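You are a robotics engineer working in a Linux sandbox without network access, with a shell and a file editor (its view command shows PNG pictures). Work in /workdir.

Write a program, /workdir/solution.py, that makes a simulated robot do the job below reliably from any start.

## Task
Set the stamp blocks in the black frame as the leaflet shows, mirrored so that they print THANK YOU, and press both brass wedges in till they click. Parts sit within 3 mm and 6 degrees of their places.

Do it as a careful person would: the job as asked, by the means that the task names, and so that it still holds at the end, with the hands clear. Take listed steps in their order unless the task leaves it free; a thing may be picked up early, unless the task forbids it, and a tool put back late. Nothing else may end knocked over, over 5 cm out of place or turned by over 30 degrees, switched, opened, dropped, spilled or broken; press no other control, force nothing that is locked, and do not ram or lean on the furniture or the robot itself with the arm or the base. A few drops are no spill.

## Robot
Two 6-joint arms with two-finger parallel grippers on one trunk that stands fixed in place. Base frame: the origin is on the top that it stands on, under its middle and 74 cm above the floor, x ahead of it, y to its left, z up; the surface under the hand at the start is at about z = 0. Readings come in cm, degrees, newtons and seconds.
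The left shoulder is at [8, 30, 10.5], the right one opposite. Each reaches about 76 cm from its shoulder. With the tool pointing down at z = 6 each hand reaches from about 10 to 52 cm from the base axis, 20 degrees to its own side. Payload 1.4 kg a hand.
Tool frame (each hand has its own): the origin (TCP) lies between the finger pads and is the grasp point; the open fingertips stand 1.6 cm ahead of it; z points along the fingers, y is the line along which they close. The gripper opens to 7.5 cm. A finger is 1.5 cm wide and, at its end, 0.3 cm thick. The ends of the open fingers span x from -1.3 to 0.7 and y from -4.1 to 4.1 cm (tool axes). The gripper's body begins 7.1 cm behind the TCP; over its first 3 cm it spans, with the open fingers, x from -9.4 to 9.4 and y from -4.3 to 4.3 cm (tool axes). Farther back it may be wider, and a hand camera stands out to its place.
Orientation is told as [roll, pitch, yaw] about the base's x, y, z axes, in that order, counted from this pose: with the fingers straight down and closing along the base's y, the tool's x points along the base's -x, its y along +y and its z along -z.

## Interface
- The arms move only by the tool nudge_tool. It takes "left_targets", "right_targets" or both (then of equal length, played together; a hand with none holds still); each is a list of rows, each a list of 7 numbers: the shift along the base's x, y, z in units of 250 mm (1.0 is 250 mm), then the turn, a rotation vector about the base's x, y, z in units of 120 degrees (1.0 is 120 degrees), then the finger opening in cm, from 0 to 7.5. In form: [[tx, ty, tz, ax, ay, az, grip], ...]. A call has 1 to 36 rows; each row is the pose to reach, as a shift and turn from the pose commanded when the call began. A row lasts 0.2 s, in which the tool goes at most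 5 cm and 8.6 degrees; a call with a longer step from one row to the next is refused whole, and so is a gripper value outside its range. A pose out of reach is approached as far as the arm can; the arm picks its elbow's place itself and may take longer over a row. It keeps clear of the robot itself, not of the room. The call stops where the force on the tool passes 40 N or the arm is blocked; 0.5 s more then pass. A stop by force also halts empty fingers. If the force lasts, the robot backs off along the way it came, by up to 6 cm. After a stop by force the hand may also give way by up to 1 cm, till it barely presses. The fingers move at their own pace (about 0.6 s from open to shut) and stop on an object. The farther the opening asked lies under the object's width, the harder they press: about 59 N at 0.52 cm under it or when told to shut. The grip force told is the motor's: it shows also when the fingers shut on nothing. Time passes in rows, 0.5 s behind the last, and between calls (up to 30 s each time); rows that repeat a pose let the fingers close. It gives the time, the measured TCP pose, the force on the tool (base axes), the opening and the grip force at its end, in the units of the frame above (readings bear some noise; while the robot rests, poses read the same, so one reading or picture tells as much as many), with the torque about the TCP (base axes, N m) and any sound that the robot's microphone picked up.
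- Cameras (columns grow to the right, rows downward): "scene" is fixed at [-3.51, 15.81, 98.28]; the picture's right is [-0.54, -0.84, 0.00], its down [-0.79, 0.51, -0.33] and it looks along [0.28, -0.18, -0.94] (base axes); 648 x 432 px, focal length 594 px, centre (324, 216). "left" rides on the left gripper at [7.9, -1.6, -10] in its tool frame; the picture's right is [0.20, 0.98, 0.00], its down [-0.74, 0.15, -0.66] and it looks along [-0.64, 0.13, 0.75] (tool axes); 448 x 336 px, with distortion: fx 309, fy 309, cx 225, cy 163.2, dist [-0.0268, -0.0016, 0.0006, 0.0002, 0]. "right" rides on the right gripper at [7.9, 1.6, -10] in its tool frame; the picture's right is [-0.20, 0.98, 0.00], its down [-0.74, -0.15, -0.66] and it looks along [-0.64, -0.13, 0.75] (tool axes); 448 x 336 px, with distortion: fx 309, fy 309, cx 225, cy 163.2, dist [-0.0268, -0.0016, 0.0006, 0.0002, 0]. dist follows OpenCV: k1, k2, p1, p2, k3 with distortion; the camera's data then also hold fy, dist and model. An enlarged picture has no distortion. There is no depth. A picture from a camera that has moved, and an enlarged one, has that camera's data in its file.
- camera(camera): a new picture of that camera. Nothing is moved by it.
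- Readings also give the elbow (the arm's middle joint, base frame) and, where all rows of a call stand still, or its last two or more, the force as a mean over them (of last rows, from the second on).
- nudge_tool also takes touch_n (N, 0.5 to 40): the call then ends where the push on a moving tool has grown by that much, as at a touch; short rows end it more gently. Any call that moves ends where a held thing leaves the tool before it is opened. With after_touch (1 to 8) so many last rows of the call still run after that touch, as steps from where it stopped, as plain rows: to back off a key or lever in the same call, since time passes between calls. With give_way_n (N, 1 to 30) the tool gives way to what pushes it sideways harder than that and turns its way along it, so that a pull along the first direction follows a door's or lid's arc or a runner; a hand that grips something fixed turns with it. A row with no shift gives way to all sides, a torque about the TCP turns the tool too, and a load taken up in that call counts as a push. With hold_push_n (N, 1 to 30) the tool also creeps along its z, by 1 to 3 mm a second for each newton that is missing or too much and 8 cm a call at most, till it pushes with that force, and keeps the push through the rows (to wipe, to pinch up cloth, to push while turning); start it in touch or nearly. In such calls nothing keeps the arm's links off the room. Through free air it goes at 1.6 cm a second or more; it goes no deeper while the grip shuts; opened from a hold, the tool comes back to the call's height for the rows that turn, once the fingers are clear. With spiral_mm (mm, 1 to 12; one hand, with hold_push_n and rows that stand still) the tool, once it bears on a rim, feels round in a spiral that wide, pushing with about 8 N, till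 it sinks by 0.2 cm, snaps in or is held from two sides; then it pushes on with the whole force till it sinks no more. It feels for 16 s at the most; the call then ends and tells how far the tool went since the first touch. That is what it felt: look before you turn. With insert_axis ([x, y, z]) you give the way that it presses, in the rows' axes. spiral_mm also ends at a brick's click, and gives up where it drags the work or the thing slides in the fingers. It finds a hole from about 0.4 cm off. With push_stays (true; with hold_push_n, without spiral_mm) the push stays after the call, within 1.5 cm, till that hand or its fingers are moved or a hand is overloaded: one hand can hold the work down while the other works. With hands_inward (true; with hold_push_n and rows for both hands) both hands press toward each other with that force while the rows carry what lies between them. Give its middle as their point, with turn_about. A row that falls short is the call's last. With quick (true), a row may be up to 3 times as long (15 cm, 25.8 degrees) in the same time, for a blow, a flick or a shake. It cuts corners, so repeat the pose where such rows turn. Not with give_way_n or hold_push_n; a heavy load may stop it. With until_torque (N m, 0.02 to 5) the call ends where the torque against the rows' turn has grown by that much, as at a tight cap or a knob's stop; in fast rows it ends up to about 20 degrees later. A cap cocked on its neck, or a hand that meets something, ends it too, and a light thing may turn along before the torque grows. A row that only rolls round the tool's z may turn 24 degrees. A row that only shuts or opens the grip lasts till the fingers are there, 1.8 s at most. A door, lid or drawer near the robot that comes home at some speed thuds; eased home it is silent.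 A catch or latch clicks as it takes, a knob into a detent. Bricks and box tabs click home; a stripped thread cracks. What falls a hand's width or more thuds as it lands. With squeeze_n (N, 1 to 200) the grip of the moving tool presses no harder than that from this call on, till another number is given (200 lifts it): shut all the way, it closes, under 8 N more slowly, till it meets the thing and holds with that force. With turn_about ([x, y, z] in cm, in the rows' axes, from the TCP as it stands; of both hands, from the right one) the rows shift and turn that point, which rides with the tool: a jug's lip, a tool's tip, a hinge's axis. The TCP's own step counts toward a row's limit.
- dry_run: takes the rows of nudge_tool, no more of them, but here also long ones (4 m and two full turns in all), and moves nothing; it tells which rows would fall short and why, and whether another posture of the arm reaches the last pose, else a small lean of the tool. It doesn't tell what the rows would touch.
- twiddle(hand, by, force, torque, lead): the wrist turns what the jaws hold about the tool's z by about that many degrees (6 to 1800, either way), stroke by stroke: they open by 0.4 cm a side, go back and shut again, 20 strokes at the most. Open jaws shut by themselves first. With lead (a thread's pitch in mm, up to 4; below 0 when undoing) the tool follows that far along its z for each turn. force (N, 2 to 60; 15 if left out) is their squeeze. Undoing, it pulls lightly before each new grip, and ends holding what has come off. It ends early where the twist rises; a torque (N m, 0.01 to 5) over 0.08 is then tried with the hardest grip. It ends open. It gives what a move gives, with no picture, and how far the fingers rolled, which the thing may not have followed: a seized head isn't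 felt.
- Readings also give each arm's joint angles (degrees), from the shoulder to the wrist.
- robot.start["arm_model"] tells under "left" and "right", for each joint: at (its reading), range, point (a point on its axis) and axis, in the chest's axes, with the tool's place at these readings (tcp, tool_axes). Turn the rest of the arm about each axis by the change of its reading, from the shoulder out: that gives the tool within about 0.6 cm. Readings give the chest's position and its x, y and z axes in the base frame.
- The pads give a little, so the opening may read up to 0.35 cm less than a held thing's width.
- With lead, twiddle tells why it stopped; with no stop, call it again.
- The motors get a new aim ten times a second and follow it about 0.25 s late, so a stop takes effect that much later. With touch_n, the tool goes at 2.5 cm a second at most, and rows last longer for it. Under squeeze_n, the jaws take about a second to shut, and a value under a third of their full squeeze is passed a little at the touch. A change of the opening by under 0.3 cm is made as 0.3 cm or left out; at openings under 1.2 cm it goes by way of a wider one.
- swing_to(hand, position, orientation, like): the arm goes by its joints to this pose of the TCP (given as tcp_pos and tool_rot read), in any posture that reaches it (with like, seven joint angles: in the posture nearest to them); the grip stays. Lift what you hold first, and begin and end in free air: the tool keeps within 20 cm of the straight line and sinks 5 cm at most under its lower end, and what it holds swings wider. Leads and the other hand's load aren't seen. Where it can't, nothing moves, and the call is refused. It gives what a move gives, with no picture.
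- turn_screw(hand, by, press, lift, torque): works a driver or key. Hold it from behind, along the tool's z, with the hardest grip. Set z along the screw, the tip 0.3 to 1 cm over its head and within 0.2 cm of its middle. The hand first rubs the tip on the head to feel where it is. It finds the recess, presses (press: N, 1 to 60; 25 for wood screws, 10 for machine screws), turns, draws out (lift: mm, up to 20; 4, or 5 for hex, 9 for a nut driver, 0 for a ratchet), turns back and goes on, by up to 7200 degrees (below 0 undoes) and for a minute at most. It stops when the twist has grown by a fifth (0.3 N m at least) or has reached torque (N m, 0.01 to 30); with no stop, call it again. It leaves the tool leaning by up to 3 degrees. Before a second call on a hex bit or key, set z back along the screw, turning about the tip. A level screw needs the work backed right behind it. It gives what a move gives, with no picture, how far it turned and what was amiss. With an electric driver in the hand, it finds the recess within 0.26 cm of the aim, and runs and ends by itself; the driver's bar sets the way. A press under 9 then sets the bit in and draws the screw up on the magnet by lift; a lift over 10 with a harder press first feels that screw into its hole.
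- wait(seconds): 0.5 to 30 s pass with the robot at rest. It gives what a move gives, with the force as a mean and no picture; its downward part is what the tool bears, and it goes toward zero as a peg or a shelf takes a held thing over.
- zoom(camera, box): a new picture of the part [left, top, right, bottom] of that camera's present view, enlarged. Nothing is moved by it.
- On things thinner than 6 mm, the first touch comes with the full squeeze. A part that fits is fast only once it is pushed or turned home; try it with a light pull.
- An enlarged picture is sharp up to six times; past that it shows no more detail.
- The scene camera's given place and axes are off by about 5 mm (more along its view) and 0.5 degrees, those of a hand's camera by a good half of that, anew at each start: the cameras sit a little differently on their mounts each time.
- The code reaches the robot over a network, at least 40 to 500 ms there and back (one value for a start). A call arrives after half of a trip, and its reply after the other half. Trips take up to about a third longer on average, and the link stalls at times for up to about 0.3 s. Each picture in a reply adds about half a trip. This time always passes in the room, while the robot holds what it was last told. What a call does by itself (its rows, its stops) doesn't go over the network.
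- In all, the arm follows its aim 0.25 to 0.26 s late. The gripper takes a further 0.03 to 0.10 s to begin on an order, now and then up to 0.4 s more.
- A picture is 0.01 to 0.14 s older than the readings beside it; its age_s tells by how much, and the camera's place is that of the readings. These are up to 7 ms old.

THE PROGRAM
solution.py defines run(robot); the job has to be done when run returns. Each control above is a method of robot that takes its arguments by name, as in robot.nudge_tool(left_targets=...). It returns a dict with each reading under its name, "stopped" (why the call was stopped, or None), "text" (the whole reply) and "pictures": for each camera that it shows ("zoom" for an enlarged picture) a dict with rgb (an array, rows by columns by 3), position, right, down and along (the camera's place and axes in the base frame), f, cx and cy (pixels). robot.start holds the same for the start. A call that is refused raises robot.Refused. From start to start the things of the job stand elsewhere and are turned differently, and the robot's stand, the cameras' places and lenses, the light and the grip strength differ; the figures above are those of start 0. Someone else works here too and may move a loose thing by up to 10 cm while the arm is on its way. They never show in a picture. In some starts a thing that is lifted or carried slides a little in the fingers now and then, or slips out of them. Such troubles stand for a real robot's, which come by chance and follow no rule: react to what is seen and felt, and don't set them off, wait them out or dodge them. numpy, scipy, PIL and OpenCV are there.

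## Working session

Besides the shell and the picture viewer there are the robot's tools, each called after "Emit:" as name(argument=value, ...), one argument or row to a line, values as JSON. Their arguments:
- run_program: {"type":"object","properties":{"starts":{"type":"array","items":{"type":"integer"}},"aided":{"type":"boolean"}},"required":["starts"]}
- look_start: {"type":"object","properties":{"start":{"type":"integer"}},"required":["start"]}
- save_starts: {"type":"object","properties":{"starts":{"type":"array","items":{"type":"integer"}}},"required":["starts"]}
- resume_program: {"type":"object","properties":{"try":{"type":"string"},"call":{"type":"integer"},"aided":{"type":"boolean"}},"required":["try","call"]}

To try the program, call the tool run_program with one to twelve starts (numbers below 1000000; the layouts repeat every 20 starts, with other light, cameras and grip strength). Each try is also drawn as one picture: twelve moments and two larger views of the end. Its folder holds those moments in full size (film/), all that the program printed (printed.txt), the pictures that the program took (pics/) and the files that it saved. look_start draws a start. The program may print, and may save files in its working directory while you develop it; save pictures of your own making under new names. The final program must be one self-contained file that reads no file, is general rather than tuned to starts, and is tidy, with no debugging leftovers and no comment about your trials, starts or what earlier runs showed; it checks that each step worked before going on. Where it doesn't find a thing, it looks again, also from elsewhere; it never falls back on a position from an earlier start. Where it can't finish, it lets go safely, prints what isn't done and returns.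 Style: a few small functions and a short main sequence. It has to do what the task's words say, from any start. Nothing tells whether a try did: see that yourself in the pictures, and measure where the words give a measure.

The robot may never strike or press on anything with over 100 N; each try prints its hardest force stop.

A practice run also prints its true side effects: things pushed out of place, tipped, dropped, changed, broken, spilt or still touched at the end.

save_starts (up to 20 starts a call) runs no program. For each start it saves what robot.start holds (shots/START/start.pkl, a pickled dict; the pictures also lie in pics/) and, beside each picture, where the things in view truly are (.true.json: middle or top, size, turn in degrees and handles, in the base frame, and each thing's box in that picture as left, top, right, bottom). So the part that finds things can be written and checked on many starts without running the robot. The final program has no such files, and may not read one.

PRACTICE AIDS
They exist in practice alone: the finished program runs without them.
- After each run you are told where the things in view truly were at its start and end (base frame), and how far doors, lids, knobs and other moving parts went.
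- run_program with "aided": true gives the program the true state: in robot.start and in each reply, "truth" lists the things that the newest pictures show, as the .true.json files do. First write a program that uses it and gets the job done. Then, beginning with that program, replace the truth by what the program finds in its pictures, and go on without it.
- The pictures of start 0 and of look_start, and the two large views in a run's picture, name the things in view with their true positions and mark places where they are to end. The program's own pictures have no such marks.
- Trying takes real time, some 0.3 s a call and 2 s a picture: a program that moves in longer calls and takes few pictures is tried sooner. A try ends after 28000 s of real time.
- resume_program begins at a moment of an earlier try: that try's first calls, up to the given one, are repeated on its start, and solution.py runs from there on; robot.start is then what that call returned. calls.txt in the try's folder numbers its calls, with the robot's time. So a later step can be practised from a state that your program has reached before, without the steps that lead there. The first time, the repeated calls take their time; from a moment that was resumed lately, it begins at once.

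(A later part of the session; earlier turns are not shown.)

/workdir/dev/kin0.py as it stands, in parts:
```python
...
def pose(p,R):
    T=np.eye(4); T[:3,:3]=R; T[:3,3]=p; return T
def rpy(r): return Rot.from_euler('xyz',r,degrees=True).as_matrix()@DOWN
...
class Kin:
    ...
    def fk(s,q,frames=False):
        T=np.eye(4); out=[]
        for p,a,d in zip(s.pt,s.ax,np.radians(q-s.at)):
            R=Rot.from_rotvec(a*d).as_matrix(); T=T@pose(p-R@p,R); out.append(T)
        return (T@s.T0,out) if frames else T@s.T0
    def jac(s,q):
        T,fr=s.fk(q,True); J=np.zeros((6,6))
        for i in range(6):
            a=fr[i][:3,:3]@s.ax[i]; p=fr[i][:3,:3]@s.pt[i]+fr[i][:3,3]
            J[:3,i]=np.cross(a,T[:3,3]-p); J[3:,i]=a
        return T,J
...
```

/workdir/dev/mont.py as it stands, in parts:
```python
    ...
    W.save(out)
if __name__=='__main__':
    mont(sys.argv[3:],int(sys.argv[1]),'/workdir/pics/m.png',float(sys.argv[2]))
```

View /workdir/pics/m.png

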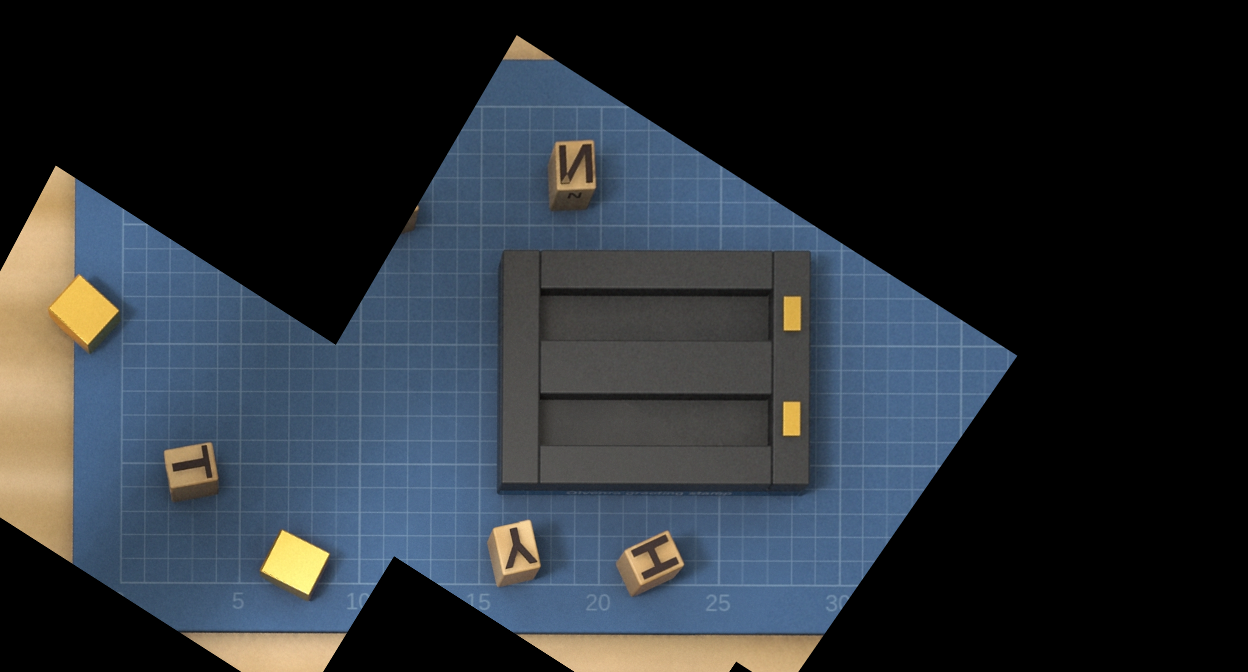

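```bash
cd /workdir
cat > dev/grid0.py <<'EOF'
import numpy as np, cv2
from scipy.spatial.transform import Rotation as Rot
from kin0 import pose
class Pic:
    def __init__(s,p):
        s.f,s.c=p['f'],np.array([p['cx'],p['cy']]); s.rgb=p['rgb']
        if 'dist' in p:
            K=np.array([[s.f,0,s.c[0]],[0,p['fy'],s.c[1]],[0,0,1]]); K2=K.copy(); K2[1,1]=s.f
            m=cv2.initUndistortRectifyMap(K,np.array(p['dist']),None,K2,s.rgb.shape[1::-1],cv2.CV_32FC1)
            s.rgb=cv2.remap(s.rgb,*m,cv2.INTER_CUBIC,borderMode=cv2.BORDER_REPLICATE)
        s.T=pose(p['position'],Rot.from_matrix(np.array([p['right'],p['down'],p['along']]).T).as_matrix())
    def rays(s,uv): return np.c_[(uv-s.c)/s.f,np.ones(len(uv))]
    def proj(s,P,T=None):
        T=s.T if T is None else T
        Q=(P-T[:3,3])@T[:3,:3]; return Q[...,:2]/Q[...,2:]*s.f+s.c
def blue(rgb):
    x=cv2.GaussianBlur(rgb.astype('f4'),(0,0),1.2)+4
    return (x[...,2]>1.25*x[...,0])&(x[...,2]>1.03*x[...,1])&(x[...,2]>30)
def ridges(pic,sig=1.0):
    m=cv2.erode(blue(pic.rgb).astype('u1'),np.ones((5,5),'u1'))>0
    g=cv2.GaussianBlur(np.log(pic.rgb.astype('f4')@np.float32([.5,.5,0])+8),(0,0),sig)
    gy,gx=np.gradient(g); gxy,gxx=np.gradient(gx); gyy=np.gradient(gy,axis=0)
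    a,b,c=(cv2.GaussianBlur(h,(0,0),1.0) for h in (gxx,gxy,gyy))
    th=0.5*np.arctan2(-2*b,c-a); nx,ny=np.cos(th),np.sin(th)
    cur=gxx*nx*nx+2*gxy*nx*ny+gyy*ny*ny; oth=gxx+gyy-cur
    t=-(gx*nx+gy*ny)/np.minimum(cur,-1e-6)
    k=m&(cur<-0.006)&(np.abs(t)<0.55)&(np.abs(oth)<-0.4*cur); k[:3]=k[-3:]=False; k[:,:3]=k[:,-3:]=False
    v,u=np.nonzero(k); n=np.c_[nx[k],ny[k]]
    return np.c_[u,v]+n*t[k][:,None],n,-cur[k]
def grid_pose(pic,T,dbg=False):
    """T: camera prior in the mat frame (origin: grid corner, z=0 on top)"""
    uv,n,w=ridges(pic); r=pic.rays(uv); R=T[:3,:3].copy(); h=T[2,3]
    d=r@R.T; k=(-d[:,2]/np.linalg.norm(d,axis=1))**2*pic.f/h>5
    uv,n,w,r=uv[k],n[k],w[k],r[k]
    if len(r)<200: return None
    pl=np.cross(r,np.c_[-n[:,1],n[:,0],0*w]); pl/=np.linalg.norm(pl,axis=1)[:,None]
    E=np.eye(3); ii=np.arange(len(r))
    for s in (.15,.1,.06,.05,.05,.05):
        m=pl@R.T; fam=np.argmin(np.abs(m[:,:2]),1); e=m[ii,fam]; J=np.cross(m,E[fam])
        W=np.minimum(w,.04)/(1+(e/s)**2)**2
        R=Rot.from_rotvec(-np.linalg.solve(J.T@(J*W[:,None])+1e-3*E,J.T@(W*e))).as_matrix()@R
    k=np.abs(e)<.15; r,w,ac=r[k],w[k],1-fam[k]; ii=np.arange(len(r)); d=r@R.T
    x=d[ii,ac]/-d[:,2]; near=d[:,2]**2/(d**2).sum(1); W=near**2*np.minimum(w,.04)
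    hs=h+np.arange(-2.5,2.5,.04); Z=np.exp(2j*np.pi*hs[:,None]*x)*W
    Z=np.stack([Z[:,ac==a].sum(1) for a in (0,1)],1); b=np.abs(Z).sum(1).argmax()
    p=T[:3,3].copy(); p[2]=hs[b]; p[:2]+=(-np.angle(Z[b])/2/np.pi-p[:2]+.5)%1-.5
    for s in (.25,.2,.15,.1,.07,.05,.04,.04):
        d=r@R.T; t=p[2]/-d[:,2]; X=p+d*t[:,None]; x=X[ii,ac]; e=x-np.round(x)
        g=E[ac]-E[2]*(d[ii,ac]/d[:,2])[:,None]; J=np.c_[g,np.cross(X-p,g)]
        W=np.minimum(w,.04)/(t*np.linalg.norm(g,axis=1))**2/(1+(e/s)**2)**2
        H=J.T@(J*W[:,None]); dx=-np.linalg.solve(H,J.T@(W*e)); p+=dx[:3]; R=Rot.from_rotvec(dx[3:]).as_matrix()@R
    good=np.abs(e)<.06
    # which line is which
    v,u=np.nonzero(blue(pic.rgb)[::4,::4]); d=pic.rays(np.c_[u,v]*4.)@R.T; B=(p+d*(p[2]/-d[:,2:]))[d[:,2]<-.4]
    G=X[good]; k=np.round(x[good]); ag=ac[good]; lw=np.log(w[good]*t[good]); lw-=lw.mean()
    best=[]
    for sx in range(-4,5):
        for sy in range(-4,5):
            s=np.array([sx,sy]); b=B[:,:2]+s; g=G[:,:2]+s
            sc=(lw*((k+s[ag])%5==0)).sum()/len(k)*5
            sc-=10*(np.abs(g-[22,10])>[22.2,10.2]).any(1).mean()+10*(np.abs(b-[22,10])>[24.3,12.3]).any(1).mean()+10*(np.abs(b-[22,8.5])<[6.1,4.6]).all(1).mean()
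            best.append((sc-.003*(sx*sx+sy*sy),sx,sy))
    best.sort(reverse=True); p[:2]+=best[0][1:]
    return pose(p,R),dict(n=good.sum(),frac=good.mean(),rms=e[good].std(),margin=best[0][0]-best[1][0],score=best[0][0],H=H)
EOF
cat > dev/a2.py <<'EOF'
import sys,pickle,time; sys.path.insert(0,'/workdir/dev')
from kin0 import *; from grid0 import *
np.set_printoptions(precision=2,suppress=True,linewidth=200)
out={}
for st in (0,1,2,4,6,11):
  start,log=pickle.load(open(f'runs/005_start{st}/log.pkl','rb'))
  mc=[t for t in start['truth'] if t['name']=='craft mat'][0]['centre']
  M=pose([mc[0]-10,mc[1]+22,.6],Rot.from_euler('z',-90,degrees=True).as_matrix())
  res=[]
  print(st,[(log[i]['pic']['f'],log[i]['pic']['cx'],log[i]['pic']['cy']) for i in (0,26)])
  for i,L in enumerate(log):
    pic=Pic(L['pic']); t0=time.time(); g=grid_pose(pic,np.linalg.inv(M)@pic.T)
    if g is None: print('none'); continue
    T=M@g[0]; info=g[1]
    r=L['ws'][-1]; h=L['hand']
    res.append(dict(hand=h,T=T,read=pic.T,tool=pose(r[h+'_tcp_pos'],rpy(r[h+'_tool_rot'])),q=np.array(r[h+'_joint angles'])[[0,1,3,4,5,6]],info=info,i=i,qc=L['q']))
    if st==0 and i%2==0 or info['frac']<.6 or info['margin']<.05: print(st,i,h[0],T[:3,3]-pic.T[:3,3],np.degrees(Rot.from_matrix(pic.T[:3,:3].T@T[:3,:3]).as_rotvec()),{k:round(float(v),3) for k,v in info.items() if k!='H'},'%.2f'%(time.time()-t0))
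  out[st]=({k:v for k,v in start.items() if k!='pictures'},res)
pickle.dump(out,open('dev/cal.pkl','wb'))
EOF
python3 dev/a2.py
```

```text
0 [(309.0, 225.0, 163.2), (309.0, 225.0, 163.2)]
0 0 l [ 0.71  0.18 -1.25] [-2.19 -2.52  0.35] {'n': 3937.0, 'frac': 0.959, 'rms': 0.017, 'margin': 0.376, 'score': 0.54} 0.07
0 1 l [ 0.59  0.14 -0.79] [-1.42 -2.3   0.04] {'n': 3831.0, 'frac': 0.956, 'rms': 0.018, 'margin': 0.012, 'score': 0.393} 0.06
0 2 l [-0.19 -0.2  -0.8 ] [ 0.4  -1.58 -1.24] {'n': 1039.0, 'frac': 0.391, 'rms': 0.035, 'margin': 0.269, 'score': 0.51} 0.04
0 4 l [ 0.15  0.93 -0.17] [ 1.81 -2.01  0.61] {'n': 1838.0, 'frac': 0.96, 'rms': 0.018, 'margin': 0.353, 'score': 0.567} 0.03
0 5 l [-0.48  2.31  1.3 ] [ 5.78 -0.17  1.5 ] {'n': 1020.0, 'frac': 0.425, 'rms': 0.03, 'margin': 0.038, 'score': 0.081} 0.03
0 6 l [-0.17  0.48  0.04] [1.55 0.48 2.32] {'n': 2689.0, 'frac': 0.965, 'rms': 0.021, 'margin': 0.347, 'score': 0.623} 0.04
0 8 l [ 0.62  0.23 -0.54] [ 0.01 -2.5  -0.33] {'n': 1530.0, 'frac': 0.903, 'rms': 0.023, 'margin': 0.173, 'score': 0.504} 0.03
0 9 l [ 1.09 -1.26  0.77] [ 5.71 -0.01 -2.1 ] {'n': 1177.0, 'frac': 0.374, 'rms': 0.031, 'margin': 0.007, 'score': 0.44} 0.04
0 10 l [ 0.58 -1.87  0.89] [ 6.15  1.73 -1.57] {'n': 818.0, 'frac': 0.323, 'rms': 0.032, 'margin': 0.004, 'score': 0.523} 0.03
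0 12 l [ 0.79  0.47 -0.58] [ 0.45 -2.38 -0.41] {'n': 1742.0, 'frac': 0.932, 'rms': 0.022, 'margin': 0.054, 'score': 0.41} 0.03
0 14 l [ 0.58  0.43 -0.35] [ 1.32 -2.06 -0.02] {'n': 2582.0, 'frac': 0.95, 'rms': 0.02, 'margin': 0.078, 'score': 0.525} 0.04
0 16 l [ 0.61 -0.01 -0.86] [-1.57 -2.54  0.22] {'n': 3933.0, 'frac': 0.95, 'rms': 0.019, 'margin': 0.052, 'score': 0.49} 0.05
0 18 l [-0.42  0.75 -0.49] [1.26 0.22 2.94] {'n': 2707.0, 'frac': 0.897, 'rms': 0.022, 'margin': 0.527, 'score': 0.552} 0.04
0 19 l [1.28 0.79 1.2 ] [6.34 2.99 0.27] {'n': 1031.0, 'frac': 0.39, 'rms': 0.03, 'margin': 0.074, 'score': 0.303} 0.03
0 20 l [0.87 1.47 0.58] [ 4.24 -0.08 -0.49] {'n': 624.0, 'frac': 0.237, 'rms': 0.033, 'margin': 0.359, 'score': -0.269} 0.03
0 22 l [ 0.82  0.46 -0.65] [ 0.6  -2.23 -0.51] {'n': 1688.0, 'frac': 0.846, 'rms': 0.023, 'margin': 0.252, 'score': 0.63} 0.03
0 23 l [0.85 0.9  0.7 ] [ 4.52 -3.47  2.09] {'n': 867.0, 'frac': 0.354, 'rms': 0.033, 'margin': 0.12, 'score': 0.501} 0.03
0 24 l [-0.05  1.   -0.1 ] [ 2.03 -0.5   1.78] {'n': 3432.0, 'frac': 0.959, 'rms': 0.018, 'margin': 0.403, 'score': 0.54} 0.05
0 26 r [-1.58  0.76  0.08] [-1.45 -1.27 -0.53] {'n': 517.0, 'frac': 0.337, 'rms': 0.032, 'margin': 0.13, 'score': 0.301} 0.03
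0 27 r [1.22 1.39 1.53] [ 0.97 -1.98  0.26] {'n': 369.0, 'frac': 0.489, 'rms': 0.028, 'margin': 0.129, 'score': -1.003} 0.02
0 28 r [0.08 3.25 1.52] [-2.6  -0.82 -0.98] {'n': 382.0, 'frac': 0.235, 'rms': 0.032, 'margin': 0.017, 'score': -1.129} 0.03
0 30 r [-0.91  0.02 -0.6 ] [-0.63 -2.34  0.77] {'n': 714.0, 'frac': 0.752, 'rms': 0.027, 'margin': 0.37, 'score': 0.475} 0.02
0 32 r [-0.94 -3.5  -0.03] [-1.46 -1.57 -1.69] {'n': 569.0, 'frac': 0.402, 'rms': 0.032, 'margin': 0.119, 'score': 0.146} 0.02
0 34 r [ 1.58 -1.5   1.28] [ 2.72 -0.38 -0.41] {'n': 917.0, 'frac': 0.324, 'rms': 0.033, 'margin': 0.016, 'score': 0.376} 0.03
0 35 r [ 0.32  4.25 -2.05] [-6.12 -2.1  -1.43] {'n': 797.0, 'frac': 0.293, 'rms': 0.03, 'margin': 0.022, 'score': -0.012} 0.03
0 36 r [-1.09  0.51 -0.23] [-0.09 -2.47  0.48] {'n': 1536.0, 'frac': 0.808, 'rms': 0.024, 'margin': 0.261, 'score': 0.45} 0.03
0 38 r [0.45 1.48 0.68] [-1.89 -1.95  0.72] {'n': 948.0, 'frac': 0.505, 'rms': 0.032, 'margin': 0.285, 'score': -0.716} 0.03
0 40 r [ 0.7   1.26 -0.3 ] [-1.1  -1.11 -2.03] {'n': 666.0, 'frac': 0.221, 'rms': 0.034, 'margin': 0.037, 'score': 0.025} 0.04
0 41 r [1.82 0.35 1.05] [ 2.62 -1.18  0.04] {'n': 1228.0, 'frac': 0.336, 'rms': 0.029, 'margin': 0.054, 'score': 0.514} 0.04
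0 42 r [-1.71  1.03 -0.52] [-1.72 -2.57  0.04] {'n': 863.0, 'frac': 0.532, 'rms': 0.029, 'margin': 0.048, 'score': 0.396} 0.03
0 44 r [-0.74 -0.22 -0.04] [2.31 0.58 2.2 ] {'n': 1185.0, 'frac': 0.579, 'rms': 0.027, 'margin': 0.3, 'score': 0.463} 0.03
0 46 r [-0.96 -2.57 -1.43] [-2.87 -2.58 -2.91] {'n': 545.0, 'frac': 0.312, 'rms': 0.032, 'margin': 0.055, 'score': 0.15} 0.03
0 47 r [1.58 1.78 0.2 ] [-1.19 -2.01 -1.1 ] {'n': 869.0, 'frac': 0.281, 'rms': 0.032, 'margin': 0.191, 'score': 0.347} 0.04
0 48 r [-0.92  0.4   0.41] [ 0.5  -2.41  0.32] {'n': 2077.0, 'frac': 0.868, 'rms': 0.023, 'margin': 0.299, 'score': 0.566} 0.04
0 49 r [ 0.02 -3.64 -2.  ] [-5.3  -1.07 -2.43] {'n': 492.0, 'frac': 0.387, 'rms': 0.03, 'margin': 0.035, 'score': -0.075} 0.02
0 50 r [ 0.63  0.76 -0.31] [-1.98 -1.13  1.19] {'n': 3897.0, 'frac': 0.903, 'rms': 0.022, 'margin': 0.543, 'score': 0.623} 0.05
0 51 r [ 0.34 -3.55 -1.01] [-4.94  0.86  3.52] {'n': 432.0, 'frac': 0.363, 'rms': 0.032, 'margin': 0.054, 'score': 0.098} 0.02
1 [(309.0, 225.0, 163.2), (309.0, 225.0, 163.2)]
1 4 l [ 0.92  0.79 -0.52] [-1.87  2.44  0.91] {'n': 899.0, 'frac': 0.305, 'rms': 0.032, 'margin': 0.451, 'score': 0.064} 0.04
1 7 l [-0.05 -0.32  0.92] [ 6.39 -1.91 -2.16] {'n': 1397.0, 'frac': 0.411, 'rms': 0.031, 'margin': 0.036, 'score': 0.254} 0.04
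1 12 l [1.55 0.97 0.23] [1.59 2.71 0.37] {'n': 989.0, 'frac': 0.301, 'rms': 0.031, 'margin': 0.142, 'score': 0.056} 0.04
1 13 l [ 1.19  1.14 -1.02] [1.45 0.04 2.1 ] {'n': 1179.0, 'frac': 0.467, 'rms': 0.032, 'margin': 0.335, 'score': 0.614} 0.03
1 14 l [0.05 0.2  0.89] [ 6.43 -0.02 -2.31] {'n': 1433.0, 'frac': 0.386, 'rms': 0.033, 'margin': 0.192, 'score': 0.359} 0.04
1 18 l [1.23 0.53 0.44] [ 3.79  0.4  -0.62] {'n': 786.0, 'frac': 0.353, 'rms': 0.031, 'margin': 0.16, 'score': 0.347} 0.03
1 23 l [ 0.94  1.15 -0.86] [0.24 1.22 2.08] {'n': 939.0, 'frac': 0.527, 'rms': 0.029, 'margin': 0.142, 'score': 0.677} 0.03
1 24 l [1.81 0.35 1.76] [ 5.96 -0.21  1.25] {'n': 1039.0, 'frac': 0.512, 'rms': 0.031, 'margin': 0.057, 'score': 0.508} 0.03
1 28 r [-1.06  0.03  0.99] [2.11 2.37 2.35] {'n': 1013.0, 'frac': 0.423, 'rms': 0.029, 'margin': 0.075, 'score': 0.447} 0.03
1 30 r [0.3  0.65 0.59] [ 3.31  1.35 -3.12] {'n': 828.0, 'frac': 0.26, 'rms': 0.035, 'margin': 0.132, 'score': 0.291} 0.04
1 32 r [0.22 0.86 1.14] [ 4.13 -0.69  1.41] {'n': 974.0, 'frac': 0.475, 'rms': 0.031, 'margin': 0.084, 'score': 0.583} 0.03
1 33 r [ 0.7   1.24 -0.46] [-2.42  4.57  2.18] {'n': 1004.0, 'frac': 0.554, 'rms': 0.024, 'margin': 0.189, 'score': 0.368} 0.03
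1 35 r [-0.67 -0.25  0.57] [1.09 3.22 1.98] {'n': 1701.0, 'frac': 0.5, 'rms': 0.032, 'margin': 0.599, 'score': -0.152} 0.04
1 38 r [-0.69 -0.23 -1.  ] [-4.05  1.14  0.59] {'n': 1639.0, 'frac': 0.591, 'rms': 0.028, 'margin': 0.144, 'score': 0.37} 0.04
1 39 r [0.39 0.54 0.51] [0.58 1.39 2.01] {'n': 746.0, 'frac': 0.336, 'rms': 0.031, 'margin': 0.145, 'score': 0.429} 0.03
1 42 r [0.43 0.43 1.05] [ 1.96  2.85 -0.73] {'n': 1099.0, 'frac': 0.405, 'rms': 0.033, 'margin': 0.105, 'score': 0.132} 0.03
1 49 r [-0.12 -0.88  0.09] [-0.15  5.08  1.41] {'n': 1405.0, 'frac': 0.568, 'rms': 0.027, 'margin': 0.055, 'score': 0.067} 0.03
1 50 r [-1.38  1.    0.01] [-0.56 -0.81 -4.12] {'n': 807.0, 'frac': 0.35, 'rms': 0.033, 'margin': 0.084, 'score': 0.487} 0.03
1 51 r [1.89 0.92 0.46] [ 5.07 -2.04 -1.58] {'n': 1110.0, 'frac': 0.287, 'rms': 0.029, 'margin': 0.317, 'score': 0.445} 0.04
2 [(309.0, 225.0, 163.2), (309.0, 225.0, 163.2)]
2 2 l [ 0.14 -2.73 -1.77] [-4.47  2.23  1.13] {'n': 722.0, 'frac': 0.305, 'rms': 0.03, 'margin': 0.03, 'score': 0.082} 0.03
2 12 l [-0.14  0.91 -1.77] [-3.58  1.7  -2.77] {'n': 350.0, 'frac': 0.315, 'rms': 0.03, 'margin': 0.156, 'score': -0.065} 0.02
2 13 l [-2.89 -0.42  0.55] [-1.23  0.78 -3.54] {'n': 696.0, 'frac': 0.399, 'rms': 0.03, 'margin': 0.008, 'score': 0.148} 0.03
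2 16 l [ 1.86 -0.63  0.06] [ 1.65  6.51 -0.87] {'n': 1539.0, 'frac': 0.408, 'rms': 0.027, 'margin': 0.189, 'score': 0.316} 0.05
2 18 l [-0.83 -0.3   0.19] [-0.38  3.27 -0.69] {'n': 1139.0, 'frac': 0.576, 'rms': 0.029, 'margin': 0.194, 'score': 0.533} 0.03
2 19 l [0.02 0.68 0.84] [ 2.22 -0.11 -1.21] {'n': 1155.0, 'frac': 0.377, 'rms': 0.031, 'margin': 0.018, 'score': 0.419} 0.04
2 26 r [-1.52 -0.22 -0.28] [ 1.41 -1.22  0.45] {'n': 1401.0, 'frac': 0.396, 'rms': 0.031, 'margin': 0.352, 'score': 0.391} 0.04
2 27 r [ 0.26 -0.7   0.  ] [-0.55  2.51  0.95] {'n': 495.0, 'frac': 0.359, 'rms': 0.03, 'margin': 0.045, 'score': 0.604} 0.02
2 29 r [-0.41 -1.36  2.17] [ 6.04  1.42 -2.7 ] {'n': 1188.0, 'frac': 0.455, 'rms': 0.031, 'margin': 0.122, 'score': 0.499} 0.03
2 33 r [1.04 0.14 1.09] [ 3.24 -2.83 -2.84] {'n': 956.0, 'frac': 0.394, 'rms': 0.026, 'margin': 0.408, 'score': 0.635} 0.03
2 35 r [-0.61 -1.23  2.35] [5.14 3.69 2.72] {'n': 1153.0, 'frac': 0.37, 'rms': 0.031, 'margin': 0.024, 'score': 0.239} 0.03
2 36 r [-0.93 -0.36 -1.44] [-2.4  -0.9  -3.11] {'n': 1503.0, 'frac': 0.475, 'rms': 0.031, 'margin': 0.214, 'score': 0.593} 0.04
2 42 r [ 0.14 -0.55 -1.31] [-2.4   3.49  1.86] {'n': 1204.0, 'frac': 0.443, 'rms': 0.027, 'margin': 0.218, 'score': 0.462} 0.03
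2 44 r [0.5  0.84 0.32] [ 3.16  2.   -0.17] {'n': 1869.0, 'frac': 0.532, 'rms': 0.029, 'margin': 0.344, 'score': 0.561} 0.04
2 45 r [-0.32 -0.75  1.48] [ 3.16  4.08 -1.27] {'n': 871.0, 'frac': 0.304, 'rms': 0.034, 'margin': 0.031, 'score': 0.247} 0.03
2 46 r [-0.51 -0.32 -1.68] [-3.08  0.17 -2.93] {'n': 1050.0, 'frac': 0.421, 'rms': 0.033, 'margin': 0.324, 'score': 0.579} 0.03
2 48 r [ 0.04 -0.12  0.31] [ 0.81  2.93 -1.34] {'n': 1657.0, 'frac': 0.372, 'rms': 0.032, 'margin': 0.439, 'score': 0.466} 0.05
2 49 r [ 0.19 -0.12  0.75] [ 2.49  3.15 -1.36] {'n': 1065.0, 'frac': 0.319, 'rms': 0.032, 'margin': 0.247, 'score': 0.242} 0.04
2 50 r [-0.12 -0.71 -0.47] [-3.76  2.   -0.96] {'n': 1450.0, 'frac': 0.457, 'rms': 0.027, 'margin': 0.02, 'score': 0.515} 0.04
4 [(309.0, 225.0, 163.2), (309.0, 225.0, 163.2)]
4 2 l [ 0.9  -1.17  1.75] [ 3.16  5.45 -2.83] {'n': 1033.0, 'frac': 0.36, 'rms': 0.032, 'margin': 0.099, 'score': 0.406} 0.04
4 3 l [-3.08  1.66 -0.85] [ 0.68  6.97 -0.12] {'n': 759.0, 'frac': 0.502, 'rms': 0.029, 'margin': 0.135, 'score': 0.479} 0.02
4 4 l [ 1.54  0.52 -0.87] [ 0.41  2.45 -2.07] {'n': 737.0, 'frac': 0.191, 'rms': 0.034, 'margin': 0.041, 'score': 0.431} 0.04
4 6 l [0.67 4.72 0.86] [-1.39  5.17 -6.37] {'n': 1184.0, 'frac': 0.249, 'rms': 0.035, 'margin': 0.007, 'score': -0.75} 0.05
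4 10 l [-1.43  0.31 -0.42] [-2.16 -0.89 -3.64] {'n': 456.0, 'frac': 0.313, 'rms': 0.032, 'margin': 0.327, 'score': -1.284} 0.02
4 16 l [-1.46 -0.54  0.11] [-0.34  4.92 -0.92] {'n': 840.0, 'frac': 0.327, 'rms': 0.032, 'margin': 0.087, 'score': -0.39} 0.03
4 18 l [ 1.66 -0.24  1.14] [ 1.86  5.09 -1.88] {'n': 649.0, 'frac': 0.351, 'rms': 0.033, 'margin': 0.137, 'score': 0.207} 0.03
4 26 r [ 4.81 -1.94  4.14] [6.42 5.32 1.58] {'n': 270.0, 'frac': 0.337, 'rms': 0.029, 'margin': 0.171, 'score': -0.994} 0.02
4 28 r [-0.49 -0.47 -0.08] [ 1.65 -2.24 -2.7 ] {'n': 3166.0, 'frac': 0.906, 'rms': 0.024, 'margin': 0.009, 'score': 0.327} 0.05
4 29 r [-0.59 -0.   -1.75] [-3.71 -0.61 -1.47] {'n': 1390.0, 'frac': 0.427, 'rms': 0.03, 'margin': 0.149, 'score': 0.144} 0.04
4 30 r [ 1.05 -1.45  0.39] [ 0.84 -1.12 -5.16] {'n': 956.0, 'frac': 0.435, 'rms': 0.032, 'margin': 0.006, 'score': 0.425} 0.03
4 31 r [2.02 1.49 1.64] [8.44 0.08 2.2 ] {'n': 946.0, 'frac': 0.351, 'rms': 0.03, 'margin': 0.029, 'score': 0.247} 0.03
4 32 r [ 1.08 -1.14  1.86] [ 3.83 -1.18 -4.32] {'n': 588.0, 'frac': 0.312, 'rms': 0.034, 'margin': 0.092, 'score': 0.242} 0.03
4 37 r [0.62 0.05 1.82] [7.62 1.69 2.37] {'n': 971.0, 'frac': 0.455, 'rms': 0.029, 'margin': 0.02, 'score': 0.356} 0.03
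4 38 r [ 0.66 -0.75  0.83] [ 4.09 -2.65 -0.86] {'n': 1558.0, 'frac': 0.39, 'rms': 0.029, 'margin': 0.103, 'score': 0.474} 0.04
4 39 r [ 0.29 -0.78  0.72] [ 3.02 -2.63 -2.01] {'n': 1243.0, 'frac': 0.397, 'rms': 0.031, 'margin': 0.059, 'score': 0.522} 0.04
4 42 r [ 0.15 -0.38 -0.55] [ 3.9   0.32 -1.39] {'n': 1346.0, 'frac': 0.509, 'rms': 0.032, 'margin': 0.278, 'score': 0.534} 0.04
4 44 r [ 1.57 -1.29  0.7 ] [ 4.65  1.64 -2.73] {'n': 789.0, 'frac': 0.328, 'rms': 0.03, 'margin': 0.055, 'score': 0.286} 0.03
4 50 r [-2.03  0.61  0.03] [ 0.27 -2.55 -3.3 ] {'n': 1383.0, 'frac': 0.488, 'rms': 0.029, 'margin': 0.046, 'score': 0.185} 0.04
6 [(309.0, 225.0, 163.2), (309.0, 225.0, 163.2)]
6 0 l [-0.53  1.   -2.01] [-1.68  0.65  1.9 ] {'n': 632.0, 'frac': 0.394, 'rms': 0.03, 'margin': 0.172, 'score': 0.498} 0.03
6 3 l [ 0.19  1.1  -0.33] [ 0.99 -1.39  0.06] {'n': 1355.0, 'frac': 0.86, 'rms': 0.025, 'margin': 0.043, 'score': 0.347} 0.03
6 4 l [ 0.14  2.06 -1.11] [-1.32 -1.24  1.72] {'n': 374.0, 'frac': 0.376, 'rms': 0.03, 'margin': 0.003, 'score': 0.097} 0.02
6 7 l [ 0.58 -0.22 -1.36] [-0.82  2.92  4.07] {'n': 1025.0, 'frac': 0.362, 'rms': 0.025, 'margin': 0.134, 'score': 0.356} 0.04
6 12 l [ 1.44  3.4  -0.57] [-2.45 -3.6  -2.4 ] {'n': 509.0, 'frac': 0.527, 'rms': 0.026, 'margin': 0.101, 'score': -0.564} 0.02
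6 14 l [ 1.24  0.87 -0.5 ] [ 1.15 -2.67 -1.94] {'n': 596.0, 'frac': 0.328, 'rms': 0.031, 'margin': 0.057, 'score': 0.152} 0.03
6 15 l [-1.17  0.35 -0.65] [-1.41 -0.81  0.98] {'n': 1274.0, 'frac': 0.537, 'rms': 0.03, 'margin': 0.245, 'score': -0.048} 0.03
6 18 l [ 0.51  0.62 -0.63] [ 1.9  -0.23  1.44] {'n': 1363.0, 'frac': 0.597, 'rms': 0.027, 'margin': 0.485, 'score': 0.544} 0.04
6 21 l [ 1.28  1.26 -2.27] [-2.84 -1.98  0.57] {'n': 614.0, 'frac': 0.294, 'rms': 0.029, 'margin': 0.167, 'score': 0.543} 0.03
6 23 l [ 1.72 -0.3   1.13] [ 6.2  -1.99 -0.59] {'n': 846.0, 'frac': 0.465, 'rms': 0.03, 'margin': 0.166, 'score': 0.548} 0.03
6 24 l [-0.34  0.49 -0.86] [0.73 0.34 1.88] {'n': 1017.0, 'frac': 0.505, 'rms': 0.026, 'margin': 0.076, 'score': 0.378} 0.03
6 26 r [0.64 0.16 1.42] [5.71 0.32 4.13] {'n': 1570.0, 'frac': 0.33, 'rms': 0.032, 'margin': 0.062, 'score': 0.402} 0.05
6 29 r [0.96 1.13 2.14] [ 5.96 -1.9   3.9 ] {'n': 1426.0, 'frac': 0.431, 'rms': 0.029, 'margin': 0.085, 'score': 0.27} 0.04
6 32 r [-0.02  1.78  0.29] [ 0.22 -1.41  4.3 ] {'n': 1041.0, 'frac': 0.378, 'rms': 0.03, 'margin': 0.014, 'score': 0.354} 0.03
6 33 r [-3.44  1.75  1.16] [-1.79 -1.32  3.88] {'n': 431.0, 'frac': 0.333, 'rms': 0.031, 'margin': 0.101, 'score': 0.101} 0.02
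6 35 r [-2.81  0.41 -1.49] [-4.73 -4.69  4.19] {'n': 761.0, 'frac': 0.567, 'rms': 0.025, 'margin': 0.219, 'score': 0.643} 0.02
6 36 r [0.39 0.38 1.92] [ 6.26 -0.28  2.46] {'n': 659.0, 'frac': 0.269, 'rms': 0.034, 'margin': 0.121, 'score': 0.449} 0.03
6 37 r [-1.45  0.89 -0.51] [-3.72 -1.85  6.69] {'n': 861.0, 'frac': 0.32, 'rms': 0.032, 'margin': 0.111, 'score': 0.473} 0.03
6 38 r [-2.06 -2.88 -1.83] [-8.6  -3.79  2.22] {'n': 626.0, 'frac': 0.378, 'rms': 0.029, 'margin': 0.204, 'score': 0.248} 0.02
6 40 r [-1.62  1.87  0.3 ] [-2.23 -2.04  5.56] {'n': 1200.0, 'frac': 0.556, 'rms': 0.027, 'margin': 0.153, 'score': 0.431} 0.03
6 43 r [2.57 2.09 0.7 ] [ 4.55 -7.76  1.57] {'n': 858.0, 'frac': 0.403, 'rms': 0.029, 'margin': 0.551, 'score': 0.455} 0.03
6 46 r [-4.37  2.21  0.3 ] [-2.15 -3.3   5.08] {'n': 1178.0, 'frac': 0.534, 'rms': 0.03, 'margin': 0.033, 'score': 0.405} 0.03
6 47 r [2.58 2.13 1.05] [ 4.31 -7.54  3.49] {'n': 1262.0, 'frac': 0.386, 'rms': 0.028, 'margin': 0.349, 'score': 0.395} 0.04
6 49 r [1.1  0.67 0.73] [ 4.13 -3.    2.07] {'n': 819.0, 'frac': 0.401, 'rms': 0.032, 'margin': 0.151, 'score': 0.584} 0.03
6 51 r [-2.57 -1.14 -0.72] [-4.02 -3.18  4.52] {'n': 911.0, 'frac': 0.833, 'rms': 0.027, 'margin': 0.02, 'score': 0.538} 0.02
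11 [(309.0, 225.0, 163.2), (309.0, 225.0, 163.2)]
11 0 l [-2.96  1.63 -3.19] [-7.84 -3.12  3.91] {'n': 482.0, 'frac': 0.285, 'rms': 0.033, 'margin': 0.136, 'score': -0.414} 0.03
11 9 l [1.48 1.1  0.14] [ 0.25 -1.96  1.77] {'n': 776.0, 'frac': 0.571, 'rms': 0.026, 'margin': 0.061, 'score': 0.227} 0.03
11 10 l [ 1.13  0.89 -2.11] [ 0.4  -2.51  1.64] {'n': 980.0, 'frac': 0.335, 'rms': 0.031, 'margin': 0.156, 'score': 0.163} 0.04
11 14 l [ 1.35  3.11 -0.66] [-2.32 -1.64  0.61] {'n': 328.0, 'frac': 0.331, 'rms': 0.027, 'margin': 0.098, 'score': -0.02} 0.02
11 16 l [-0.22  1.56 -0.49] [-0.7  -2.89  1.23] {'n': 1751.0, 'frac': 0.486, 'rms': 0.03, 'margin': 0.06, 'score': 0.09} 0.05
11 17 l [-1.32  0.85 -1.29] [-1.62 -0.4   3.38] {'n': 403.0, 'frac': 0.493, 'rms': 0.028, 'margin': 0.039, 'score': 0.6} 0.02
11 19 l [-0.15 -0.07 -1.43] [ 2.23 -0.68  0.21] {'n': 621.0, 'frac': 0.402, 'rms': 0.029, 'margin': 0.139, 'score': 0.312} 0.03
11 20 l [ 0.84 -0.02 -0.32] [ 2.5  -5.6  -0.49] {'n': 1763.0, 'frac': 0.54, 'rms': 0.023, 'margin': 0.002, 'score': 0.262} 0.04
11 21 l [-0.8   0.03 -1.65] [0.87 0.46 2.57] {'n': 461.0, 'frac': 0.341, 'rms': 0.032, 'margin': 0.288, 'score': 0.402} 0.02
11 22 l [ 1.    1.69 -1.12] [-1.72 -2.28  1.68] {'n': 569.0, 'frac': 0.413, 'rms': 0.031, 'margin': 0.051, 'score': 0.135} 0.02
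11 24 l [-0.02 -0.14  0.09] [ 4.76 -0.99 -0.4 ] {'n': 657.0, 'frac': 0.46, 'rms': 0.033, 'margin': 0.245, 'score': 0.242} 0.02
11 25 l [ 1.57  0.35 -0.93] [1.03 2.41 2.59] {'n': 1226.0, 'frac': 0.427, 'rms': 0.03, 'margin': 0.321, 'score': 0.294} 0.04
11 26 r [2.07 2.66 1.02] [ 0.43 -3.91 -1.83] {'n': 344.0, 'frac': 0.277, 'rms': 0.03, 'margin': 0.17, 'score': -1.774} 0.02
11 27 r [0.15 0.41 0.33] [ 0.48 -1.29  1.8 ] {'n': 1287.0, 'frac': 0.556, 'rms': 0.026, 'margin': 0.266, 'score': 0.492} 0.03
11 28 r [ 0.7  -2.83 -1.07] [-5.61 -1.    1.96] {'n': 641.0, 'frac': 0.328, 'rms': 0.029, 'margin': 0.065, 'score': -0.297} 0.03
11 31 r [-0.1   0.97  1.12] [2.41 1.41 3.13] {'n': 1666.0, 'frac': 0.484, 'rms': 0.031, 'margin': 0.221, 'score': 0.268} 0.04
11 32 r [-0.82  4.47 -0.45] [-4.38  0.03  0.19] {'n': 573.0, 'frac': 0.298, 'rms': 0.031, 'margin': 0.152, 'score': -0.429} 0.03
11 34 r [-1.45 -1.8  -0.49] [-0.31 -3.85 -1.32] {'n': 615.0, 'frac': 0.258, 'rms': 0.03, 'margin': 0.036, 'score': 0.394} 0.03
11 35 r [-1.8  -2.49 -0.88] [-0.55 -8.18 -1.3 ] {'n': 883.0, 'frac': 0.458, 'rms': 0.027, 'margin': 0.092, 'score': 0.061} 0.03
11 36 r [-0.36 -0.65  1.6 ] [1.21 0.6  4.08] {'n': 729.0, 'frac': 0.559, 'rms': 0.026, 'margin': 0.066, 'score': 0.773} 0.02
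11 38 r [ 0.19 -1.69 -1.07] [-4.6  -0.44  0.26] {'n': 525.0, 'frac': 0.429, 'rms': 0.027, 'margin': 0.118, 'score': 0.225} 0.02
11 40 r [-2.01 -0.76  1.04] [ 1.96 -3.28 -1.96] {'n': 581.0, 'frac': 0.287, 'rms': 0.031, 'margin': 0.071, 'score': 0.45} 0.03
11 42 r [-1.39 -0.09  0.31] [ 1.31 -2.7  -1.34] {'n': 507.0, 'frac': 0.339, 'rms': 0.03, 'margin': 0.021, 'score': 0.468} 0.02
11 45 r [ 0.35 -1.3  -0.43] [-3.14 -0.95  1.24] {'n': 1204.0, 'frac': 0.521, 'rms': 0.028, 'margin': 0.313, 'score': 0.452} 0.03
11 46 r [-1.36 -1.3  -0.46] [-0.42 -4.19 -2.36] {'n': 899.0, 'frac': 0.28, 'rms': 0.032, 'margin': 0.336, 'score': 0.416} 0.04
11 47 r [-0.71  0.89 -0.26] [-0.99 -2.26  1.41] {'n': 735.0, 'frac': 0.526, 'rms': 0.029, 'margin': 0.2, 'score': 0.469} 0.02
11 49 r [-0.67 -0.17  1.93] [ 2.3  -0.26  2.52] {'n': 374.0, 'frac': 0.335, 'rms': 0.032, 'margin': 0.225, 'score': -0.406} 0.02
11 51 r [-4.28  1.57 -1.34] [-6.28 -3.91 -3.12] {'n': 218.0, 'frac': 0.319, 'rms': 0.03, 'margin': 0.192, 'score': -2.54} 0.02
```

```bash
cd /workdir; python3 - <<'EOF'
s=open('dev/grid0.py').read()
a=s.index('def ridges'); b=s.index('    good=np.abs(e)<.06')
s=s[:a]+'''from scipy import ndimage as ndi
def ridges(pic,sig=1.1):
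    m=cv2.erode(blue(pic.rgb).astype('u1'),np.ones((5,5),'u1'))>0
    g=np.log(pic.rgb.astype('f4')@np.float32([.5,.5,0])+8)
    gx,gy,gxx,gxy,gyy=(ndi.gaussian_filter(g,sig,order=o,truncate=5) for o in ((0,1),(1,0),(0,2),(1,1),(2,0)))
    wt=np.maximum(-gxx-gyy,0)*m
    a,b=(cv2.GaussianBlur(h*wt,(0,0),1.5) for h in (gyy-gxx,-2*gxy))
    th=0.5*np.arctan2(b,a); nx,ny=np.cos(th),np.sin(th)
    cur=gxx*nx*nx+2*gxy*nx*ny+gyy*ny*ny; oth=gxx+gyy-cur
    t=-(gx*nx+gy*ny)/np.minimum(cur,-1e-6)
    k=m&(cur<-0.006)&(np.abs(t)<0.55)&(np.abs(oth)<-0.3*cur); k[:4]=k[-4:]=False; k[:,:4]=k[:,-4:]=False
    v,u=np.nonzero(k); n=np.c_[nx[k],ny[k]]
    return np.c_[u,v]+n*t[k][:,None],n,-cur[k]
def grid_pose(pic,T,dbg=False):
    """T: camera prior in the mat frame (origin: grid corner, z=0 on top)"""
    uv,n,w=ridges(pic); r=pic.rays(uv); R=T[:3,:3].copy(); h=T[2,3]
    d=r@R.T; k=(-d[:,2]/np.linalg.norm(d,axis=1))**2*pic.f/h>6
    uv,n,w,r=uv[k],n[k],w[k],r[k]
    if len(r)<200: return None
    pl=np.cross(r,np.c_[-n[:,1],n[:,0],0*w]); pl/=np.linalg.norm(pl,axis=1)[:,None]
    E=np.eye(3); ii=np.arange(len(r))
    for s in (.15,.1,.06,.05,.05,.05):
        m=pl@R.T; fam=np.argmin(np.abs(m[:,:2]),1); e=m[ii,fam]; J=np.cross(m,E[fam])
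        W=np.minimum(w,.04)/(1+(e/s)**2)**2; lam=.01*W.sum()
        R=Rot.from_rotvec(-np.linalg.solve(J.T@(J*W[:,None])+lam*E,J.T@(W*e)+lam*Rot.from_matrix(R@T[:3,:3].T).as_rotvec())).as_matrix()@R
    k=np.abs(e)<.15; r,w,ac=r[k],w[k],1-fam[k]; ii=np.arange(len(r)); d=r@R.T
    if len(r)<200: return None
    xy=d[:,:2]/-d[:,2:]; w=w.copy(); W0=np.minimum(w,.04)
    seeds=xy[::len(xy)//40]; near=np.linalg.norm(xy-seeds[:,None],axis=2)*h
    dist=near[np.minimum(*[(near[:,ac==a]<3)@W0[ac==a] for a in (0,1)]).argmax()]
    x=xy[ii,ac]; W=W0*np.exp(-(dist/3)**2)
    hs=h+np.arange(-3,3,.1); Z=np.exp(2j*np.pi*hs[:,None]*x)*W
    Z=np.stack([Z[:,ac==a].sum(1) for a in (0,1)],1); b=np.abs(Z).sum(1).argmax()
    p=T[:3,3].copy(); p[2]=hs[b]; p[:2]+=(-np.angle(Z[b])/2/np.pi-p[:2]+.5)%1-.5
    for s,rad in ((.25,3),(.15,3),(.15,4),(.15,5.5),(.15,7),(.15,9),(.15,12),(.12,16),(.1,25),(.07,99),(.05,99),(.04,99),(.04,99)):
        d=r@R.T; t=p[2]/-d[:,2]; X=p+d*t[:,None]; x=X[ii,ac]; e=x-np.round(x)
        g=E[ac]-E[2]*(d[ii,ac]/d[:,2])[:,None]; J=np.c_[g,np.cross(X-p,g)]
        W=W0/(t*np.linalg.norm(g,axis=1))**2/(1+(e/s)**2)**2*(dist<rad)
        H=J.T@(J*W[:,None]); dx=-np.linalg.solve(H+np.diag([1e-5]*3+[1e-2]*3)*W.sum(),J.T@(W*e)); p+=dx[:3]; R=Rot.from_rotvec(dx[3:]).as_matrix()@R
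'''+s[b:]
open('dev/grid0.py','w').write(s)
s=open('dev/a2.py').read()
s=s.replace("    if st==0 and","    if 0 and").replace("or info['frac']<.6 or info['margin']<.05","").replace("  out[st]=","  print(np.round(np.sort([r['info']['frac'] for r in res])[[0,1,2,3,4,6,8,12,25,-1]],2),np.round(np.sort([r['info']['margin'] for r in res])[[0,1,2,3,4,6,8,12,25,-1]],2))\n  out[st]=").replace("  print(st,[(log","  #print(st,[(log")
open('dev/a2.py','w').write(s)
EOF
python3 dev/a2.py
```

```text
[0.65 0.8  0.81 0.82 0.83 0.84 0.86 0.88 0.91 0.98] [0.02 0.05 0.09 0.13 0.14 0.15 0.17 0.22 0.31 0.53]
[0.87 0.88 0.9  0.9  0.9  0.91 0.91 0.92 0.94 0.99] [0.08 0.11 0.17 0.18 0.19 0.24 0.25 0.28 0.34 0.69]
[0.84 0.84 0.85 0.86 0.86 0.88 0.89 0.9  0.93 0.99] [0.17 0.17 0.22 0.23 0.25 0.26 0.27 0.29 0.32 0.59]
[0.77 0.8  0.83 0.86 0.86 0.9  0.9  0.91 0.93 0.99] [0.   0.07 0.11 0.16 0.16 0.18 0.2  0.21 0.3  0.53]
[0.8  0.82 0.82 0.83 0.83 0.85 0.87 0.88 0.9  0.97] [0.01 0.02 0.05 0.08 0.09 0.18 0.21 0.24 0.33 0.56]
none
[0.42 0.77 0.78 0.79 0.81 0.81 0.81 0.83 0.87 0.93] [0.01 0.06 0.1  0.1  0.12 0.16 0.18 0.22 0.29 0.57]
```

```bash
cd /workdir; cat > dev/a3.py <<'EOF'
import sys,pickle; sys.path.insert(0,'/workdir/dev')
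from kin0 import *
from scipy.optimize import least_squares
np.set_printoptions(precision=2,suppress=True,linewidth=200)
D=pickle.load(open('dev/cal.pkl','rb'))
def se3(x): return pose(x[:3],Rot.from_rotvec(np.radians(x[3:])).as_matrix())
def torques(K,q):
    T,fr=K.fk(q,True); P=[f[:3,:3]@p+f[:3,3] for f,p in zip(fr,K.pt)]; A=[f[:3,:3]@a for f,a in zip(fr,K.ax)]
    ms=[(1.47,(P[1]+P[2])/2,1),(.98,(P[2]+P[3])/2,2),(.47,(P[3]+P[4])/2,3),(.4,P[5],4),(.7,T[:3,3]+T[:3,:3]@[-4,0,-9.5],5)]
    return np.array([sum(m*9.81*np.cross(c-P[j],[0,0,-1])@A[j]/100 for m,c,l in ms if l>=j) for j in range(6)])
def fit(st,hand,parts,show=False):
    start,res=D[st]; K=Kin(start,hand)
    rs=[r for r in res if r['hand']==hand and r['info']['frac']>.7]
    X=[]; prev=None
    for r in rs:
        T,fr=K.fk(r['q'],True); _,J=K.jac(r['q']); tau=torques(K,r['q']); C=r['read']
        e=np.r_[r['T'][:3,3]-C[:3,3],np.degrees(Rot.from_matrix(r['T'][:3,:3]@C[:3,:3].T).as_rotvec())]
        def tw(a,p): return np.r_[np.radians(np.cross(a,C[:3,3]-p)),a]
        Jq=np.array([tw(f[:3,:3]@a,f[:3,:3]@p+f[:3,3]) for f,a,p in zip(fr,K.ax,K.pt)]).T
        I=np.eye(3); R=r['tool'][:3,:3]
        dirn=np.sign(r['qc']-prev['qc']) if prev else np.zeros(6); prev=r
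        cols=dict(off=Jq,cam=np.block([[R,0*I],[0*I,R]]),base=np.c_[np.r_[I,0*I],np.array([tw(a,K.pt[0]) for a in I]).T],
          comp=(Jq*tau)[:,1:],back=(Jq*np.tanh(tau/.05))[:,3:],dirn=Jq*dirn,gain=Jq*np.radians(r['q']-[50 if hand=='left' else 50,30,70,60,90,0]),
          sin=np.c_[Jq*np.sin(np.radians(r['q'])),Jq*np.cos(np.radians(r['q']))],lag=Jq*np.clip((r['qc']-r['q'])/.2,-1,1),
          geo=np.concatenate([np.c_[np.r_[f[:3,:3],0*I],np.array([tw(f[:3,:3]@a,f[:3,:3]@p+f[:3,3]) for a in I]).T] for f,p in zip(fr[:5],K.pt[1:])],1))
        X.append((np.concatenate([cols[p] for p in parts],1),e))
    sig=dict(off=3,cam=.4,base=.3,comp=1,back=1,dirn=1,gain=1,sin=1,geo=.3,lag=1)
    pr=np.concatenate([[1/sig[p]]*cols[p].shape[1] for p in parts])
    A=np.concatenate([x[0] for x in X]); b=np.concatenate([x[1] for x in X]); w=np.tile([1/.05]*3+[1/.15]*3,len(X)); ww=w.copy()
    for _ in range(8):
        Hi=np.linalg.inv((A*ww[:,None]).T@(A*ww[:,None])+np.diag(pr**2)); x=Hi@(A.T@(b*ww**2)); e=(b-A@x).reshape(-1,6)
        ww=w*np.repeat(1/np.sqrt(1+(np.linalg.norm(e[:,:3],axis=1)/.4)**4),6)
    loo=np.array([np.linalg.solve(np.eye(6)-A[6*i:6*i+6]@Hi@A[6*i:6*i+6].T*ww[6*i:6*i+6]**2,e[i]) for i in range(len(e))])
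    if show:
        i=0
        for p in parts: n=cols[p].shape[1]; print('   ',p,x[i:i+n],end=''); i+=n
        print()
    return np.median(np.linalg.norm(loo[:,:3],axis=1)),np.median(np.linalg.norm(loo[:,3:],axis=1))
if __name__=='__main__':
  for parts in (['off','cam'],['off','cam','base'],['off','cam','comp'],['off','cam','comp','base'],['off','cam','comp','back'],['off','cam','comp','dirn'],['off','cam','comp','lag'],['off','cam','comp','gain'],['off','cam','comp','sin'],['off','cam','comp','geo'],['off','cam','comp','geo','back','gain','dirn']):
    r=np.array([fit(st,h,parts) for st in D for h in ('left','right')]); print(parts,r.mean(0),r.max(0))
EOF
python3 dev/a3.py
```

```text
['off', 'cam'] [0.23 0.41] [0.44 0.68]
['off', 'cam', 'base'] [0.1  0.23] [0.14 0.26]
['off', 'cam', 'comp'] [0.19 0.39] [0.34 0.8 ]
['off', 'cam', 'comp', 'base'] [0.09 0.21] [0.13 0.25]
['off', 'cam', 'comp', 'back'] [0.19 0.4 ] [0.33 0.77]
['off', 'cam', 'comp', 'dirn'] [0.18 0.4 ] [0.34 0.84]
['off', 'cam', 'comp', 'lag'] [0.19 0.4 ] [0.34 0.77]
['off', 'cam', 'comp', 'gain'] [0.18 0.4 ] [0.32 0.81]
['off', 'cam', 'comp', 'sin'] [0.18 0.41] [0.32 0.82]
['off', 'cam', 'comp', 'geo'] [0.17 0.25] [0.3  0.31]
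['off', 'cam', 'comp', 'geo', 'back', 'gain', 'dirn'] [0.15 0.27] [0.31 0.39]
```

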